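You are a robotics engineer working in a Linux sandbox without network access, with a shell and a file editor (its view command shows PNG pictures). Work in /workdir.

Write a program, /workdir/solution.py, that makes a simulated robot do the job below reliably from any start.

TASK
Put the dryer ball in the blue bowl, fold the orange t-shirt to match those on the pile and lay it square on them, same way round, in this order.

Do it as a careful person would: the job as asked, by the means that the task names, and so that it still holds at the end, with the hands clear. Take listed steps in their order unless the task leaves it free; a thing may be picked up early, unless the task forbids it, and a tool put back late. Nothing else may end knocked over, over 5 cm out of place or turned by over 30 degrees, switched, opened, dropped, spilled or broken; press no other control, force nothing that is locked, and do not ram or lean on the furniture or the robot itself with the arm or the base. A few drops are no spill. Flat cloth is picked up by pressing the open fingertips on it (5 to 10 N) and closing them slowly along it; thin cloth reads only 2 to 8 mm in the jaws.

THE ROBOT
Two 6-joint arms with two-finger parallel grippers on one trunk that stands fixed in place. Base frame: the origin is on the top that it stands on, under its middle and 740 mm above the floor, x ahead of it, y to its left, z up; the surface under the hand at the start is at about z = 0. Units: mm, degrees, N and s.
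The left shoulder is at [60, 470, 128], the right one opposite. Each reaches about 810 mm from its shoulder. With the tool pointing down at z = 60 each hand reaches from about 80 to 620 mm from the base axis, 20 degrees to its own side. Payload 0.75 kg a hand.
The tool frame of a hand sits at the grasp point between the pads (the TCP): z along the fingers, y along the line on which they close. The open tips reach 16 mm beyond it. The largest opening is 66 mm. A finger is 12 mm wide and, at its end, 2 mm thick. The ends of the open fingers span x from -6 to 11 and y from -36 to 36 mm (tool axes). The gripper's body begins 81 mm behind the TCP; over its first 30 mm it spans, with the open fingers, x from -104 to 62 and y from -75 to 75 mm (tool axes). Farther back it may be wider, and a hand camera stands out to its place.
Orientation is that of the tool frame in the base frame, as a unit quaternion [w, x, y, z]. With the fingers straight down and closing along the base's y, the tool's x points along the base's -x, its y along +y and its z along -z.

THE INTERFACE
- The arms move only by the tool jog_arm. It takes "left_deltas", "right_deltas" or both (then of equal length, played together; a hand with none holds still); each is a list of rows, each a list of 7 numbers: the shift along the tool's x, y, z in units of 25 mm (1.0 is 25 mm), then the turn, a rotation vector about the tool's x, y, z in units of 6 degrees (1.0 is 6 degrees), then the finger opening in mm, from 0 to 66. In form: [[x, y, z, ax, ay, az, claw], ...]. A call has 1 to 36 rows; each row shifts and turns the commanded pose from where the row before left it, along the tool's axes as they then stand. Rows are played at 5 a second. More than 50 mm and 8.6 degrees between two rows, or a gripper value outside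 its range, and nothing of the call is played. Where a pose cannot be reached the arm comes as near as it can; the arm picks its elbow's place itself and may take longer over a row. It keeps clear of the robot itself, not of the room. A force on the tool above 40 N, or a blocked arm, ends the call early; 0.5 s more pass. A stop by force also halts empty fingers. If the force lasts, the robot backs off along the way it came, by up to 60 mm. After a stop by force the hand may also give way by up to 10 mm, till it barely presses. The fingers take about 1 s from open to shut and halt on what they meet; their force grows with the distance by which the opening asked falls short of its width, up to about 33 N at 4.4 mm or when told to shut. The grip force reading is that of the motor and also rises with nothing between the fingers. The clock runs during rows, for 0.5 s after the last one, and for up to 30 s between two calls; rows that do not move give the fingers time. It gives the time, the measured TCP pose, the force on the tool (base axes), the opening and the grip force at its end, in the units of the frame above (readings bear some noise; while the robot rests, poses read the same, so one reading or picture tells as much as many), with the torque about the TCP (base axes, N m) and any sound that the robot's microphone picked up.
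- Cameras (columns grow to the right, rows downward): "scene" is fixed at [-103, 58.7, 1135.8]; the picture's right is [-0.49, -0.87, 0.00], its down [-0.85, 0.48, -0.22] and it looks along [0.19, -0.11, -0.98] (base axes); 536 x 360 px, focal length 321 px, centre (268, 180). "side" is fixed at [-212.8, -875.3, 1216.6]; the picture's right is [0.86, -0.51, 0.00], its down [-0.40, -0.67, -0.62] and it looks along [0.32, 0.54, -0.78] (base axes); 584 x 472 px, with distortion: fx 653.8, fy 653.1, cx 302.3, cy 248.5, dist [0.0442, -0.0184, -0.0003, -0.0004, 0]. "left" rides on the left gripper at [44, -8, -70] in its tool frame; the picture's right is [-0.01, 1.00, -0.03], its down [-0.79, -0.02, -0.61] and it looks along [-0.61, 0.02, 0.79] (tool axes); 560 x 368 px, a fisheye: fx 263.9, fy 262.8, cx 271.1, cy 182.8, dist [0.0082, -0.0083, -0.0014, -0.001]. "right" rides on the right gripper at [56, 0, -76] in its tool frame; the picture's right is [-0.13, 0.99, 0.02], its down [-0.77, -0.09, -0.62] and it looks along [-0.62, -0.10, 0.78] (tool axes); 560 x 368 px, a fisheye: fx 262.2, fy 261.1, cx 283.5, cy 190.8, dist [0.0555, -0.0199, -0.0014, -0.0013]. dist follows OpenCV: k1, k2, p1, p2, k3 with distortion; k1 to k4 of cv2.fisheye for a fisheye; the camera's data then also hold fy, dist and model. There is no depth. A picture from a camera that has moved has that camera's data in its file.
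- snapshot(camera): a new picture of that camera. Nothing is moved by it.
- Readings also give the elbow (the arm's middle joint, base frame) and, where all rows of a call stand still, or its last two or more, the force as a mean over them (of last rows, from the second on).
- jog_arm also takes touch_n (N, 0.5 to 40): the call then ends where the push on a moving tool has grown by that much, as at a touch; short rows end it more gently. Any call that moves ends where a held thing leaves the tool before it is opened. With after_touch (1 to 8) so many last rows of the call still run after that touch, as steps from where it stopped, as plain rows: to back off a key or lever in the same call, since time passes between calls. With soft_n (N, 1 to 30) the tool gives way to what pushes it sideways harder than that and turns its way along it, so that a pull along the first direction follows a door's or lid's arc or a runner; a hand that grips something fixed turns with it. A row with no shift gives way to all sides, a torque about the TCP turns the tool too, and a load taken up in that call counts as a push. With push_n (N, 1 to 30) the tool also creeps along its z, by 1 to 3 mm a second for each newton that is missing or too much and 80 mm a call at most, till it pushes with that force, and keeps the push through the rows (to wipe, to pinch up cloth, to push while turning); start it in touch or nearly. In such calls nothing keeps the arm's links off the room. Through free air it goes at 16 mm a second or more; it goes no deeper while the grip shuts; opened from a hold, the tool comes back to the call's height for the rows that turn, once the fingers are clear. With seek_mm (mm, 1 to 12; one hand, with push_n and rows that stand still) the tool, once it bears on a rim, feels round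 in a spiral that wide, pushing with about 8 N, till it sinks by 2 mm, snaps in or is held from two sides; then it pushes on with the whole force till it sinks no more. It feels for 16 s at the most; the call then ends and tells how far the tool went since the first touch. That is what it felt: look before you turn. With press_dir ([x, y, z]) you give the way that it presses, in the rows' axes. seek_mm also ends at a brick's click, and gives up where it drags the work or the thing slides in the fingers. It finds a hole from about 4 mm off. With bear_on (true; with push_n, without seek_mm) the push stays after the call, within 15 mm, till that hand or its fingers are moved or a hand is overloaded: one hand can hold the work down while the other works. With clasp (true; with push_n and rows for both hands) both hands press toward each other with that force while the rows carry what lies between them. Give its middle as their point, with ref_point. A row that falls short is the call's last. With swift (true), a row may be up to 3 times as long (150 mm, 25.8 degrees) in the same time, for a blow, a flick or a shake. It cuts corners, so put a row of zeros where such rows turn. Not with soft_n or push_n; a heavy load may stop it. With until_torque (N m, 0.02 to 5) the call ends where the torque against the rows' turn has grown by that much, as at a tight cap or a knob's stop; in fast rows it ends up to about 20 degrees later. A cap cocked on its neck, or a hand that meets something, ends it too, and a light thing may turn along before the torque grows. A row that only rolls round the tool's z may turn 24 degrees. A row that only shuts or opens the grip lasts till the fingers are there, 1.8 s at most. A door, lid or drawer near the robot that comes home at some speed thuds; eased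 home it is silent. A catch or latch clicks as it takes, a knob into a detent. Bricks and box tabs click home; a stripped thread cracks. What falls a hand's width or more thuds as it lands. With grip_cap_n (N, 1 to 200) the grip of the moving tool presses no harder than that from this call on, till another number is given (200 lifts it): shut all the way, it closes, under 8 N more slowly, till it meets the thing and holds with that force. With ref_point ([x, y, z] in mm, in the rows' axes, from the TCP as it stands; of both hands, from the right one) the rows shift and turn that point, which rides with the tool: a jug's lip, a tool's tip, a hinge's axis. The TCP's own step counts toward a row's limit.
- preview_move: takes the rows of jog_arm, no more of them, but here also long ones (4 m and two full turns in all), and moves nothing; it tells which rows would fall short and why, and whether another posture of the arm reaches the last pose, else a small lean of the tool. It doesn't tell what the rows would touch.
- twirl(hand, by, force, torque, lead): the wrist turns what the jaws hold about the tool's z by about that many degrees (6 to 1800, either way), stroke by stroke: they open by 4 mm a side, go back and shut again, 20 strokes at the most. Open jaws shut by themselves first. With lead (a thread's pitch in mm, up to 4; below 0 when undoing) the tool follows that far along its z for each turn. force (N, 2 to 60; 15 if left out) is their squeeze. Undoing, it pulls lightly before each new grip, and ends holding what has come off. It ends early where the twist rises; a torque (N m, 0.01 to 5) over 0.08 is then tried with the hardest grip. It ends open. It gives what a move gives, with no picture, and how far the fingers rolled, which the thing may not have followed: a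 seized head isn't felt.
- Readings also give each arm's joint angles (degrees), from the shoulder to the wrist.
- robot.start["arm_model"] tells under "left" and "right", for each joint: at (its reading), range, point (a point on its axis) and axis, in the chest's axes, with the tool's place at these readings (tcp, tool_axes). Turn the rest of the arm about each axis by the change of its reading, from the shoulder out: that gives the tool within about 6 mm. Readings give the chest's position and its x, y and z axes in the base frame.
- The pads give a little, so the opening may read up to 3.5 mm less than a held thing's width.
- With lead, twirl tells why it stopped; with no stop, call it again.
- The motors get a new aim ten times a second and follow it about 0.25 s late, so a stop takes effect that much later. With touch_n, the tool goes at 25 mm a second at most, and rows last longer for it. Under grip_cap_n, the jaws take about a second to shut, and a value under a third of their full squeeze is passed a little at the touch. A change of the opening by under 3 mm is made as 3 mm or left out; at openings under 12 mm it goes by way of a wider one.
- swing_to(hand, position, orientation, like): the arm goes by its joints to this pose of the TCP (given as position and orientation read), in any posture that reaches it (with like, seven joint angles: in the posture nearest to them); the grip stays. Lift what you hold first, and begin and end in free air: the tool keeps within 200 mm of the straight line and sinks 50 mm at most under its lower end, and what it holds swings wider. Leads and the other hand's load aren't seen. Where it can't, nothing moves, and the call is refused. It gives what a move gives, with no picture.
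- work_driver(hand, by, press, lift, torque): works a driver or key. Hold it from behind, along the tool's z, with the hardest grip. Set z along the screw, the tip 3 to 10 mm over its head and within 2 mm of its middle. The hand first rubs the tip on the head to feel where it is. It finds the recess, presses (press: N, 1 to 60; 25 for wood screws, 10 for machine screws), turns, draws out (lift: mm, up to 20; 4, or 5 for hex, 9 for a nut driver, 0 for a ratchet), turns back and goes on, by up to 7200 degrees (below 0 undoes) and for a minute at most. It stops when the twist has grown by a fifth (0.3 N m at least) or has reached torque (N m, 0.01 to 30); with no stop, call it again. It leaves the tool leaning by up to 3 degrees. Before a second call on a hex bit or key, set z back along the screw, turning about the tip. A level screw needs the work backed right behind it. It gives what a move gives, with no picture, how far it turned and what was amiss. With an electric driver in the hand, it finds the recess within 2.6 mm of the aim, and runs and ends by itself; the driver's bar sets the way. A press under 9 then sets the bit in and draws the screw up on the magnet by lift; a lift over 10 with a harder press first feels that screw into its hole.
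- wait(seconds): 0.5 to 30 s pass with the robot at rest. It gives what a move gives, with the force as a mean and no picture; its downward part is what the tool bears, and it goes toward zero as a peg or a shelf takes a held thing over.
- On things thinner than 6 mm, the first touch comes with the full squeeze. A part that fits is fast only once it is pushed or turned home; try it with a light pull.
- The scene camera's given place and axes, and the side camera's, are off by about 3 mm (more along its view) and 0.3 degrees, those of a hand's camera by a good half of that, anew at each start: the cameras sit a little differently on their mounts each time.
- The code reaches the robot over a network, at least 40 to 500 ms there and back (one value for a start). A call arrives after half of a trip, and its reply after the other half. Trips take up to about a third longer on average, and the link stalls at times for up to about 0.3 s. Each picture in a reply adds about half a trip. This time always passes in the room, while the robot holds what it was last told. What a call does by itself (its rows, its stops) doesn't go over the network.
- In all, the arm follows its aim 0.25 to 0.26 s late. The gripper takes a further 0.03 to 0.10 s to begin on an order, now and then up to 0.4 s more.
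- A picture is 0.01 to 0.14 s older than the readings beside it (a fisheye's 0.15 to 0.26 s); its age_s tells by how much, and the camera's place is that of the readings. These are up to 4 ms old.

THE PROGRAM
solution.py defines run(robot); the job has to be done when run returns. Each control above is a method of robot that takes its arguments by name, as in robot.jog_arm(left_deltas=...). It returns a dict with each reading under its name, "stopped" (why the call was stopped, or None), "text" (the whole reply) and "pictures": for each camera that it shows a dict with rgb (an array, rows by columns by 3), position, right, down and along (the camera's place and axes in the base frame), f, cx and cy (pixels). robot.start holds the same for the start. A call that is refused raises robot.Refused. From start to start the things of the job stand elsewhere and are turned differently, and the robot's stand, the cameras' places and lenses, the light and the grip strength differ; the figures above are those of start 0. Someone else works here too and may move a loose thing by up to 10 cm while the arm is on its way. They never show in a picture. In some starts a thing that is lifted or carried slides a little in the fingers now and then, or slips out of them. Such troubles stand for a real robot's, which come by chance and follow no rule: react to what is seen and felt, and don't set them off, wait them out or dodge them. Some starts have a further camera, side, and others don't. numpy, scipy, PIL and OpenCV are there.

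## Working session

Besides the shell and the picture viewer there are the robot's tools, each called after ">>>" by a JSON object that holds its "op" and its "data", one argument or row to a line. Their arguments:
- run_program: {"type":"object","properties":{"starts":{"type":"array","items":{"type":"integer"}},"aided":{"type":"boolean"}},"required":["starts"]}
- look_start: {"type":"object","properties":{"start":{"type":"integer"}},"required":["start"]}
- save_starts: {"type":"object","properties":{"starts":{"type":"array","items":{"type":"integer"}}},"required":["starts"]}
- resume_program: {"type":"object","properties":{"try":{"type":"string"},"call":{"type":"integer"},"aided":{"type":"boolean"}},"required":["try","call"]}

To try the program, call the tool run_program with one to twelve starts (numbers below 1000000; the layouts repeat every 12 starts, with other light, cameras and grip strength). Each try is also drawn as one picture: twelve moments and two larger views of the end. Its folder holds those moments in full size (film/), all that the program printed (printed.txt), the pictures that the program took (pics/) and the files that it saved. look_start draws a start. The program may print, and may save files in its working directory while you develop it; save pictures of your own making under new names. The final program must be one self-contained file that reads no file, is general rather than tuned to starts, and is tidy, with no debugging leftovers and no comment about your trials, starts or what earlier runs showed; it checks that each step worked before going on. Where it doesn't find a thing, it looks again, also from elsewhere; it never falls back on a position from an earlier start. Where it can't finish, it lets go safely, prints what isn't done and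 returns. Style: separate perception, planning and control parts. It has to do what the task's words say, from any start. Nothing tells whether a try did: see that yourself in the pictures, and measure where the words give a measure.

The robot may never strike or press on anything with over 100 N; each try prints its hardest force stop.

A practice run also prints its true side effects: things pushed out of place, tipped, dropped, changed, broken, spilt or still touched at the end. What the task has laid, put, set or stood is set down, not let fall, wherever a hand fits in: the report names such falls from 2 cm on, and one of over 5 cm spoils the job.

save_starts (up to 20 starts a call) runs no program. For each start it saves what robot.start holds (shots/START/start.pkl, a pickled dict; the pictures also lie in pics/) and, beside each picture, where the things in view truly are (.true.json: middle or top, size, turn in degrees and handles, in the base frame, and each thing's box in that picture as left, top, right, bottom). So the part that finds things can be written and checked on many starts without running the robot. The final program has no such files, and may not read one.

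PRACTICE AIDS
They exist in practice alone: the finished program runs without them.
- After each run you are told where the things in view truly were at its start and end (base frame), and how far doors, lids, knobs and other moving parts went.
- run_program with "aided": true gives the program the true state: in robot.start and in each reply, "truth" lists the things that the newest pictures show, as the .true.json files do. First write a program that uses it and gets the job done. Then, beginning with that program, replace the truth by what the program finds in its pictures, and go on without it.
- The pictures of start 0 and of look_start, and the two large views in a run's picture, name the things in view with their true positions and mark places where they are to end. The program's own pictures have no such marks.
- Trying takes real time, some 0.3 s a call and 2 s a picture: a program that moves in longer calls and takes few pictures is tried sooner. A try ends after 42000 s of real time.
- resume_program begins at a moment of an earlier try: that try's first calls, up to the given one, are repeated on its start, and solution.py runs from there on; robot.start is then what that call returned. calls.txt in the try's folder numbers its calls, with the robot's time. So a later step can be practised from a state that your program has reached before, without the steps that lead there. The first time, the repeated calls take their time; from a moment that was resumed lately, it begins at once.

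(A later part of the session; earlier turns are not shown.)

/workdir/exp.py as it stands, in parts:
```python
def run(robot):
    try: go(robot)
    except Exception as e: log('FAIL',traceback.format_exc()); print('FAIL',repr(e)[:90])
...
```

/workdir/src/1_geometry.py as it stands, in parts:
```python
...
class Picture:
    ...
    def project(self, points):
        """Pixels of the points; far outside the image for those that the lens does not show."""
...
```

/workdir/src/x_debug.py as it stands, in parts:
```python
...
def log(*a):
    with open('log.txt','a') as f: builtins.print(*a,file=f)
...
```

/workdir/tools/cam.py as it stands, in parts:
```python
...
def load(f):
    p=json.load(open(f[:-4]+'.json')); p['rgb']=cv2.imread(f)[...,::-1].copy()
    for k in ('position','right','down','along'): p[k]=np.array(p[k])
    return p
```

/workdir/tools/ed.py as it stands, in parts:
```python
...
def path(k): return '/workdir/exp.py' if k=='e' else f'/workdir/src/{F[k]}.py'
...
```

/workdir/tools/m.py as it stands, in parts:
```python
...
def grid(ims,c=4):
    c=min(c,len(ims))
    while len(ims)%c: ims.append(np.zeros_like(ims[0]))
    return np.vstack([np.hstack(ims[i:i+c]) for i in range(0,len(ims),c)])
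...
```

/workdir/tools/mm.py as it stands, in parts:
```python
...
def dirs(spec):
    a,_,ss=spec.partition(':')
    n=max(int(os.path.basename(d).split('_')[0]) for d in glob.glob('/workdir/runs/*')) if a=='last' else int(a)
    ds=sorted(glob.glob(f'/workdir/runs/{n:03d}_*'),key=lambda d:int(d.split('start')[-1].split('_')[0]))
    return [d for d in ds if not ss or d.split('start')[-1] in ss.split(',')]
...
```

```bash
cd /workdir/tools; cat m.py | head -40; for s in 204 206 210 214 215; do echo $s; grep -B2 -E '!!' ../runs/012_start$s/log.txt | cut -c1-300; done; grep -E "ball" ../runs/012_start215/log.txt | cut -c1-150; ls ../runs/012_start205/pics/*png | xargs -n1 basename | tr '\n' ' '
```

```text
"""montage: m.py rundir [cams] [from] [to] ; scene is drawn top-down"""
import sys,glob,os
sys.path.insert(0,'/workdir/tools')
from cam import *
def tile(f,W=480,H=400):
    p=load(f); n=os.path.basename(f)[:-4]
    if 'scene' in n: im=top(p,0,-130,570,-420,420,840/W)
    else:
        im=p['rgb'][...,::-1]; k=min(W/im.shape[1],H/im.shape[0]); im=cv2.resize(im,None,fx=k,fy=k,interpolation=cv2.INTER_AREA if k<1 else cv2.INTER_CUBIC)
    o=np.zeros((H,W,3),np.uint8); o[:im.shape[0],:im.shape[1]]=im[:H,:W]
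    cv2.putText(o,n,(4,16),0,0.55,(0,0,0),3);cv2.putText(o,n,(4,16),0,0.55,(0,255,255),1)
    return o
def grid(ims,c=4):
    c=min(c,len(ims))
    while len(ims)%c: ims.append(np.zeros_like(ims[0]))
    return np.vstack([np.hstack(ims[i:i+c]) for i in range(0,len(ims),c)])
def rundir(a):
    return sorted(glob.glob('/workdir/runs/*'),key=lambda d:int(os.path.basename(d).split('_')[0]))[-1] if a=='last' else glob.glob(f'/workdir/runs/{int(a):03d}_*')[0]
if __name__=='__main__':
    d=rundir(sys.argv[1]); cams=(sys.argv[2] if len(sys.argv)>2 else 'scene,side,left,right').split(',')
    lo=int(sys.argv[3]) if len(sys.argv)>3 else 1; hi=int(sys.argv[4]) if len(sys.argv)>4 else 9999
    W=int(sys.argv[5]) if len(sys.argv)>5 else 420
    fs=[f for f in sorted(glob.glob(d+'/pics/*.png')) if os.path.basename(f)[:-4].split('_')[1] in cams and lo<=int(os.path.basename(f).split('_')[0])<=hi]
    cv2.imwrite('/workdir/v/a.png',grid([tile(f,W,W*5//6) for f in fs],max(1,1700//W))); print(d,len(fs))
204
206
Body(frame=F([ 223.7 -177.9],91.0), width=np.float64(306.5860004587595), match=np.float64(0.9188039434851684)) [364.6 218.8] [  -1.7 -200.7]
[79 168s/964] handle/take l[ 12 121 52] e[ 0 -2 16] F[-1 -1 4] w36.6 L2 | r[ 82 -150 37] e[4 1 1] F[0 2 4] w28.2 L0
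   !! ["left hand out of reach, approached as far as the arm can: row 17 (row 17: the arm would meet the robot's body; short by 12.0 mm and 0.0 degrees)"]
210
   cal left 1.5 [-0.3 -0.3 -0.2  2.3  0.9  3.6] [-4.  -6.4  6.2]
[79 176s/890] pinch/press l[ 18 121 8] e[ 3 -2 11] F[ 0 -1 4] w34.6 L1 | r[ 81 -164 2] e[0 1 4] F[0 0 4] w31.0 L0
   !! ["left hand out of reach, approached as far as the arm can: row 4 (row 4: the arm would meet the robot's body; short by 7.0 mm and 0.0 degrees)"]
214
Body(frame=F([ 202.2 -213.8],84.0), width=np.float64(310.50659703017374), match=np.float64(0.8213567461727663)) [403.4 231.1] [  -2.4 -241.7]
[75 163s/1026] handle/take l[ 18 115 63] e[ 1 -2 28] F[0 0 4] w37.1 L2 | r[ 62 -167 38] e[2 2 2] F[1 2 4] w28.3 L2
   !! ["left hand out of reach, approached as far as the arm can: row 18 (row 18: the arm would meet the robot's body; short by 24.0 mm and 0.0 degrees)"]
215
   true ball [52.0, 163.0, 23.0]
   ball 0.69 [ 51. 160.]
found the dryer ball Round(centre=array([ 51., 160.]), radius=np.float64(27.0))
[28 44s/39] put_ball_in_bowl/pick_ball l[ 52 158 76] e[ 1 -2 4] F[ 1 -1 3] w66.0 L1
   true ball [16.0, 208.0, 23.0]
   ball 0.28 [ 27. 203.]
    j.put_ball_in_bowl()
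  File "solution.py", line 1075, in put_ball_in_bowl
    self.pick_ball(other, ball)
  File "solution.py", line 1091, in pick_ball
    raise Setback("the dryer ball is no longer where it was")
<run_path>.Setback: the dryer ball is no longer where it was
000_left.png 000_right.png 000_scene.png 000_side.png 002_scene.png 003_scene.png 004_scene.png 005_scene.png 025_scene.png 026_scene.png 027_scene.png 029_left.png 040_scene.png 042_left.png 045_left.png 047_left.png 051_right.png 054_right.png 065_scene.png 067_left.png 068_right.png 075_side.png 080_scene.png 082_right.png 083_left.png 096_scene.png 098_right.png 099_left.png 104_side.png 109_scene.png 111_right.png 112_left.png 118_side.png 122_scene.png 124_left.png 125_right.png 131_side.png 135_scene.png 136_scene.png 137_side.png 138_scene.png 140_left.png 146_side.png 151_scene.png 152_side.png 154_left.png 
```

```bash
cd /workdir/tools; cat > st.py <<'E'
"""st.py run[:starts] [slice of distinct cloth states] [mm/px] [cols] [y0,y1]: top views of the shirt's successive states"""
from mm import *
import re
def states(d):
    out=[];last=None
    for l in open(d+'/log.txt'):
        m=re.match(r'\s+truth (\d+) (\[\[.*?\]\])',l)
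        if m:
            c=np.array(eval(m[2]))
            if last is None or np.abs(c-last).max()>4: out.append(int(m[1]))
            last=c
    return out
def scenes(d):
    fs=[f for f in sorted(glob.glob(d+'/pics/*scene.png')) if not os.path.basename(f).startswith('000')]
    out=[];last=None
    for f in fs:
        im=cv2.imread(f).astype(int); m=(im[...,2]-im[...,0]>70)&(im[...,2]>im[...,1]+15)
        if last is None or (m^last).sum()>0.05*m.sum(): out.append(f)
        last=m
    return out
if __name__=='__main__':
    sl=sys.argv[2] if len(sys.argv)>2 else '1:'; k=float(sys.argv[3]) if len(sys.argv)>3 else 2.8
    y0,y1=eval(sys.argv[5]) if len(sys.argv)>5 else (-310,480)
    rows=[]
    for d in dirs(sys.argv[1]):
        fs=eval(f'scenes(d)[{sl}]'); r=[top(load(f),0,-40,520,y0,y1,k,False) for f in fs]
        for t,f in zip(r,fs): cv2.putText(t,d.split('start')[-1]+':'+os.path.basename(f)[:3],(2,12),0,0.45,(0,0,255),1)
        if r: rows.append(r)
    n=max(map(len,rows)); c=int(sys.argv[4]) if len(sys.argv)>4 else n
    cv2.imwrite('/workdir/v/a.png',grid(sum([r+[r[0]*0]*(n-len(r)) for r in rows],[]),c))
E
rm -f ../v/a.png; python st.py 12:205,207,208,209,211,212,213 1:7 2.9
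```

```text
(no output)
```

View /workdir/v/a.png

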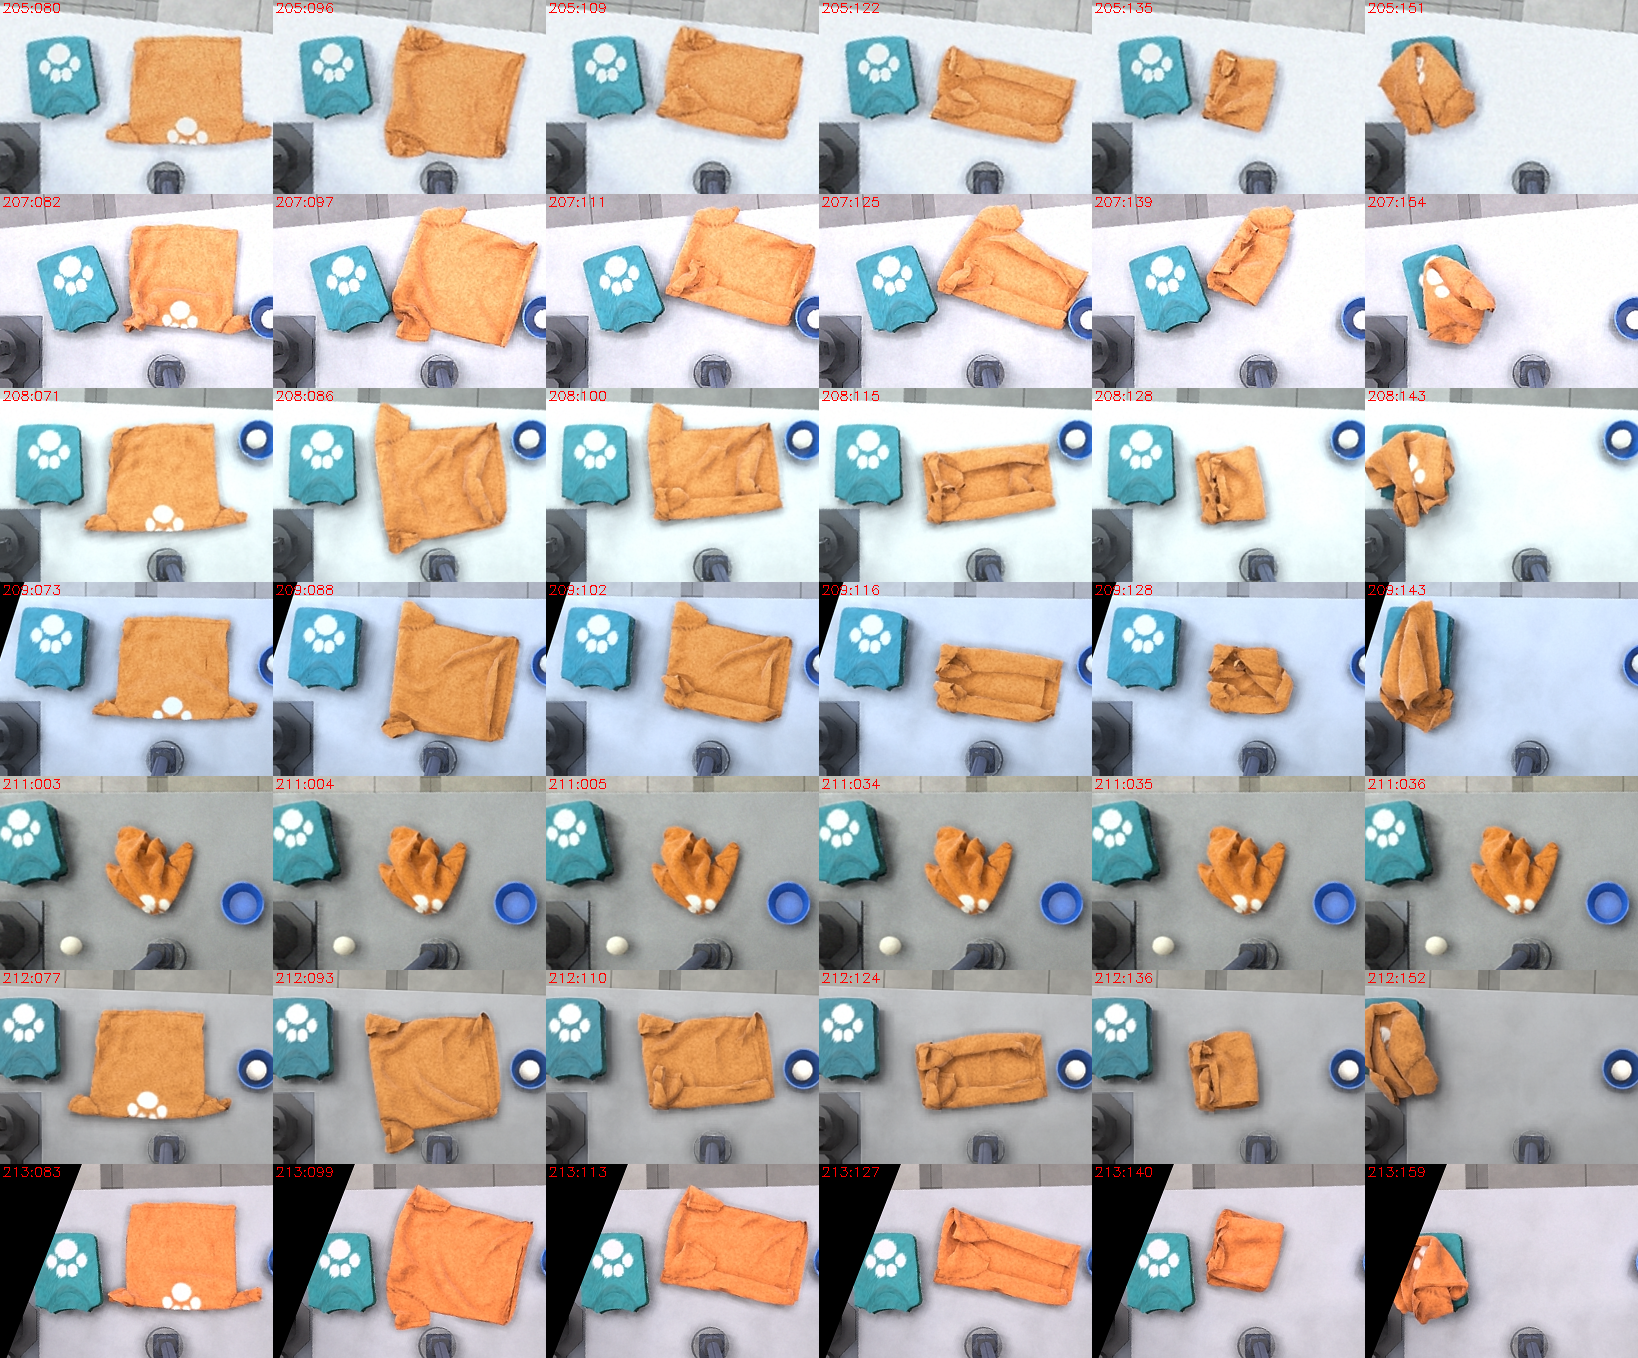

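```bash
cd /workdir/tools; cat > sd.py <<'E'
"""sd.py run[:starts] indices [size] [cols]: side-camera pictures cropped round the shirt"""
from mm import *
from scipy import ndimage
def crop(f,W,half=75):
    im=cv2.imread(f); i=im.astype(int); m=(i[...,2]-i[...,0]>60)&(i[...,2]>i[...,1]+25); m[:,:120]=0; m=ndimage.binary_opening(m,iterations=2)
    p=load(f); g=np.zeros(m.shape,np.uint8); q=np.array([(x,y,z) for x in(0,480) for y in(-300,480) for z in(0,300)],float)
    cv2.fillConvexPoly(g,cv2.convexHull(np.int32(project(p,q))),1); m&=g>0
    l,n=ndimage.label(m); c=np.argwhere(l==1+np.argmax(np.bincount(l.ravel())[1:])).mean(0) if n else np.array(m.shape)/2
    return cv2.resize(cv2.getRectSubPix(im,(2*half,2*half),(c[1],c[0])),(W,W),interpolation=cv2.INTER_CUBIC)
if __name__=='__main__':
    W=int(sys.argv[3]) if len(sys.argv)>3 else 270; ims=[]
    for d in dirs(sys.argv[1]):
        fs=sorted(glob.glob(d+'/pics/*side.png'))
        for i in sys.argv[2].split(','):
            if not -len(fs)<=int(i)<len(fs): ims.append(np.zeros((W,W,3),np.uint8)); continue
            f=fs[int(i)]; t=crop(f,W,int(sys.argv[5]) if len(sys.argv)>5 else 75); cv2.putText(t,d.split('start')[-1]+':'+os.path.basename(f)[:3],(2,12),0,0.45,(0,0,255),1); ims.append(t)
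    cv2.imwrite('/workdir/v/a.png',grid(ims,int(sys.argv[4]) if len(sys.argv)>4 else 6))
E
rm -f ../v/a.png; python sd.py 12:205,208,212,213 -4,-3,-2 270 6
```

```text
(no output)
```

View /workdir/v/a.png

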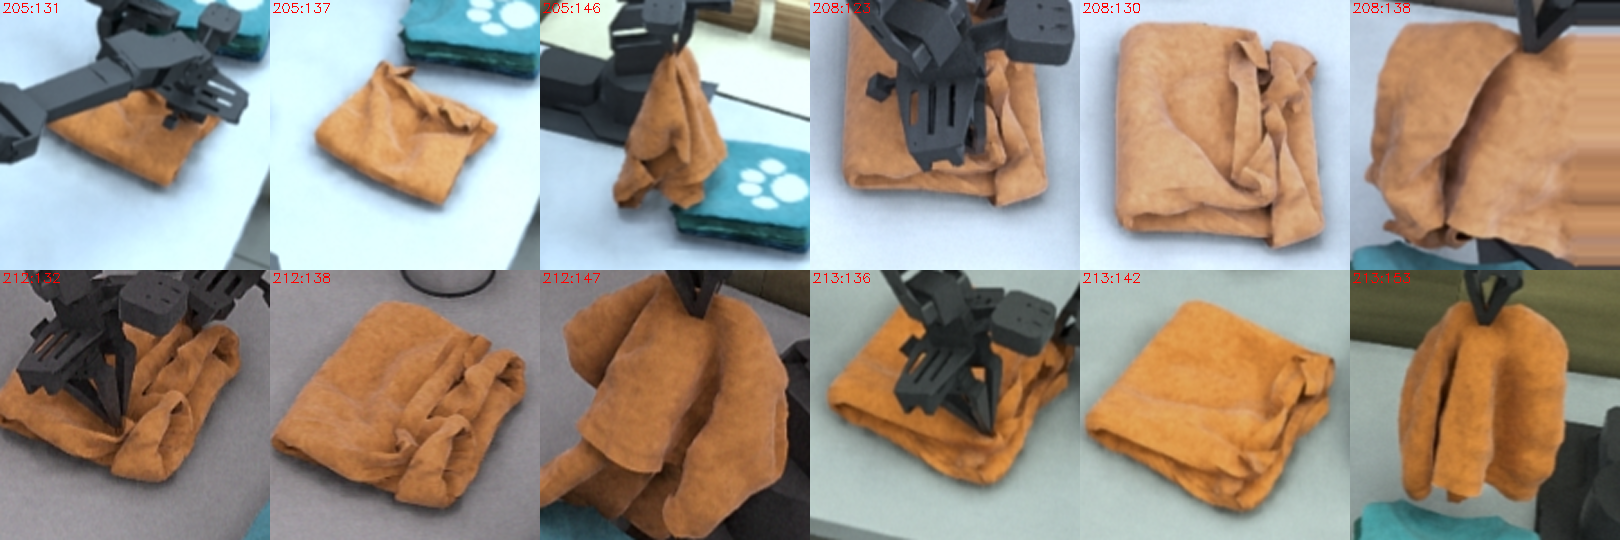

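```bash
cd /workdir
grep -n "def run" -A60 runs/009_start0/solution.py | cut -c1-220 | head -70; cd tools; rm -f ../v/a.png; python st.py 9 2:3 2.9 6
```

```text
611:def run(robot):
612-    spy=Spy(robot); rig=Rig(spy); spy.rig=rig; v=START//12
613-    if v<4:
614-        sh=s2y(rig,s1(rig,True)); F=body(sh)
615-        k=[dict(),dict(tilt=60,depth=26,out=4),dict(tilt=20),dict(depth=16,out=12,half=82)][v]
616-        for sg in (1,-1):
617-            sh=do(rig,sh,{'right':edge_job(rig,sh,F,'right',sg,**k),'left':sleeve_job(rig,sh,F,'left',sg,tilt=k.get('tilt',45))})
618-        return
619-    sh=s2x(rig,s1(rig,False),hem=85,cy=0); F=body(sh)
620-    if v<8:
621-        aim=[0,0,-0.9,-0.9][v-4]; k=[dict(),dict(a=60,depth=16,half=82),dict(half=82),dict(a=60,depth=26,out=4)][v-4]
622-        for h in HANDS: sh=do(rig,sh,{h:sleeve_job(rig,sh,F,h,SIDE[h],tilt=30,aim=aim)})
623-        for h in HANDS: sh=do(rig,sh,{h:edge_job(rig,sh,F,h,SIDE[h],tilt=30,**k)})
624-    elif v<10:
625-        for h in HANDS:
626-            sh=do(rig,sh,{h:edge_job(rig,sh,F,h,SIDE[h],tilt=45,a=[190,120][v-8],half=84)})
627-            sh=do(rig,sh,{h:sleeve_job(rig,sh,F,h,SIDE[h],tilt=30)})
628-    else:
629-        for h,o in (HANDS,HANDS[::-1]):
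630-            sh=do(rig,sh,{o:edge_job(rig,sh,F,o,SIDE[h],tilt=50,a=[50,75][v-10],half=[90,84][v-10]),h:sleeve_job(rig,sh,F,h,SIDE[h],tilt=30)})
```

View /workdir/v/a.png

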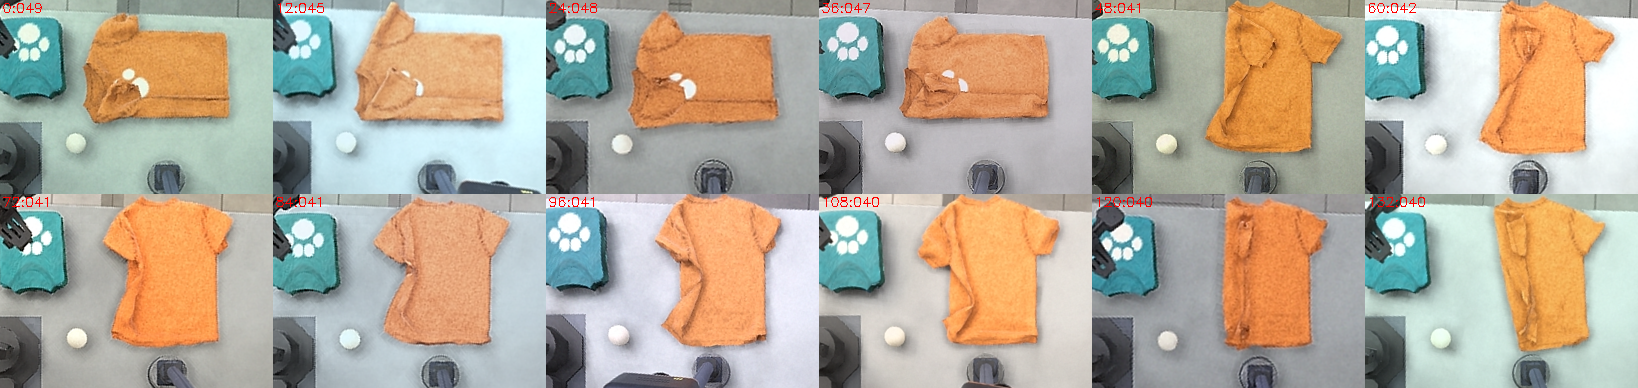

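```bash
cd /workdir; sed -n '/^def s2x/,/^def run/p' runs/009_start0/solution.py | cut -c1-260; sed -n '/^def s2y/,/^def /p' runs/009_start0/solution.py | cut -c1-260; for s in 0 12 24 36 48 72 120; do grep truth runs/009_start$s/log.txt | sed -n 3p | cut -c1-150; done
```

```text
def s2x(rig,sh,hem=70,cy=-10):
    take_hem(rig,sh)
    carry(rig,Frame((0,cy),0),[(230,250),(400,470),(500,450),(500,250),(440,90),(hem+25,35),(hem+20,10)],275,{'left':-90,'right':90},10)
    release(rig); return look(rig)
def s2y(rig,sh,cx=262,hem=-180):
    take_hem(rig,sh)
    carry(rig,Frame((0,-10),0),[(370,200),(cx,460)],275,{'left':-90,'right':90},10)
    carry(rig,Frame((cx,60),-30),[(0,460)],275,{'left':-115,'right':70},10)
    carry(rig,Frame((cx,130),-60),[(0,460)],275,{'left':-140,'right':45},10)
    F=Frame((cx,0),-90)
    carry(rig,F,[(-215,450),(-215,380),(-170,260),(-20,130),(-hem-25,35),(-hem-20,12)],275,{'left':-170,'right':10},0)
    release(rig); return look(rig)
def arc(F,sg,a0,b0,a1,b1,height,yaw,tilt,start=None,zend=14):
    out=[]
    for t in (30,60,90,120,150,180):
        u=(1-np.cos(np.radians(t)))/2; k=np.clip((t-30)/130,0,1)
        r=tool(yaw,tilt*k,F.angle+90*sg) if start is None else start
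        out.append(W(F.point(a0+(a1-a0)*u,sg*(b0+(b1-b0)*u),height*np.sin(np.radians(t))+zend*u+4*(1-u)),r,None,130))
    return out
def reachable(rig,h,spot,close):
    yaw=yaw_closing_along(h,spot,close); to=reach_bearing(h,spot)
    for lean in range(0,80,2):
        y=yaw if lean<3 else to
        if Posture(h,*rig.arms[h].calibration.corrected(at_height(spot,35),tool(y,lean,to),-1)).stretch<586: break
    return y,tool(y,lean,to),lean
def edge_job(rig,sh,F,h,sg,a=30,depth=20,out=10,tilt=45,half=90,zend=14):
    loc=F.to_local(sh.outline.points); m=(abs(loc[:,0]-a)<10)&(sg*loc[:,1]>0); e=(sg*loc[m,1]).max()
    spot=F.point(a,sg*(e+(out-depth)/2)); yaw,turn,lean=reachable(rig,h,spot,F.angle+90)
    b0=e-depth; r=b0-half; log('edge',h,sg,e,lean)
    if lean>2:
        spot=F.point(a,sg*(e-12)); return (spot,turn,30),arc(F,sg,a,b0+8,a,half-r-8,r*0.9,yaw,tilt,zend=zend)
    return (spot,turn,depth+out,-sg*F.across*(depth+out)/2),arc(F,sg,a,b0,a,half-r+4,r*0.85,yaw,tilt,zend=zend)
def sleeve_job(rig,sh,F,h,sg,tilt=45,half=90,aim=0):
    loc=F.to_local(sh.outline.points); c=F.to_local(farthest(sh.outline,sg*F.across+aim*F.along,loc[:,0]>200))
    a,e=c[0]-(4 if aim==0 else -12),sg*c[1]
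    spot=F.point(a,sg*(e-14)); yaw,turn,lean=reachable(rig,h,spot,F.angle+90); log('sleeve',h,sg,a,e,lean)
    b0=e-30; r=b0-half
    if lean>2:
        spot=F.point(a,sg*(e-22)); yaw,turn,lean=reachable(rig,h,spot,F.angle+90)
        return (spot,turn,36),arc(F,sg,a,b0+8,a,half-r,r*0.8,yaw,tilt,start=turn,zend=18)
    return (spot,turn,36,-sg*F.across*16),arc(F,sg,a,b0,a,half-r+8,r*0.8,yaw,tilt,zend=18)
def do(rig,sh,jobs,see=True):
    take(rig,sh,{h:j[0] for h,j in jobs.items()})
    rig.move({h:j[1] for h,j in jobs.items()}); rig.picture('side')
    release(rig,list(jobs),24)
    return look(rig,list(jobs))
def body(sh):
    b=fit_body(sh.outline); log('body',b.frame.origin,b.frame.angle,b.width,b.match); return b.frame
def run(robot):
def s2y(rig,sh,cx=262,hem=-180):
    take_hem(rig,sh)
    carry(rig,Frame((0,-10),0),[(370,200),(cx,460)],275,{'left':-90,'right':90},10)
    carry(rig,Frame((cx,60),-30),[(0,460)],275,{'left':-115,'right':70},10)
    carry(rig,Frame((cx,130),-60),[(0,460)],275,{'left':-140,'right':45},10)
    F=Frame((cx,0),-90)
    carry(rig,F,[(-215,450),(-215,380),(-170,260),(-20,130),(-hem-25,35),(-hem-20,12)],275,{'left':-170,'right':10},0)
    release(rig); return look(rig)
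def arc(F,sg,a0,b0,a1,b1,height,yaw,tilt,start=None,zend=14):
   truth 37 [[230, -183, 10], [416, -171, 11], [459, 131, 7], [266, 133, 22]] neck [270.0, 231.0, 1.0] open 0.71 top 30.0 box [[163, 207], [179, -180]
   truth 35 [[224, -186, 17], [409, -184, 11], [484, 132, 13], [311, 142, 17]] neck [257.0, 225.0, 1.0] open 0.72 top 23.0 box [[169, 218], [165, -187
   truth 37 [[218, -173, 24], [409, -166, 2], [465, 146, 1], [280, 170, 27]] neck [253.0, 229.0, 1.0] open 0.71 top 28.0 box [[152, 223], [181, -186],
   truth 35 [[223, -176, 24], [411, -169, 2], [432, 136, 2], [295, 176, 21]] neck [257.0, 236.0, 3.0] open 0.68 top 29.0 box [[179, 238], [180, -174],
   truth 32 [[90, -150, 16], [122, 152, 1], [402, -50, 17], [417, -229, 17]] neck [496.0, 12.0, -1.0] open 0.76 top 32.0 box [[90, -150], [410, -237],
   truth 32 [[96, -150, 5], [105, 157, 1], [402, 153, 1], [445, -154, 6]] neck [498.0, 25.0, -6.0] open 0.8 top 32.0 box [[96, -150], [444, -185], [46
   truth 30 [[99, -157, 3], [93, 52, 27], [442, 42, 21], [444, -178, 6]] neck [498.0, 15.0, -12.0] open 0.71 top 50.0 box [[98, 99], [99, -157], [444,
```

```bash
cd /workdir/tools; rm -f ../v/a.png; python st.py 9:0,12,120,132 1:4 2.9 6; grep -E "edge|sleeve |!!" ../runs/009_start120/log.txt | cut -c1-200
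```

```text
edge right 1 158.9334070472022 18
sleeve left 1 341.01375487259463 194.55564314642905 0
   !! ["right hand out of reach, approached as far as the arm can: row 10 (row 10: the arm can't take that pose from this posture; short by 7.0 mm and 2.0 degrees)"]
edge left -1 161.0467321658037 14
sleeve right -1 347.08298341951354 206.8618044947015 0
   !! ["left hand out of reach, approached as far as the arm can: row 11 (row 11: the arm can't take that pose from this posture; short by 5.0 mm and 2.0 degrees)"]
```

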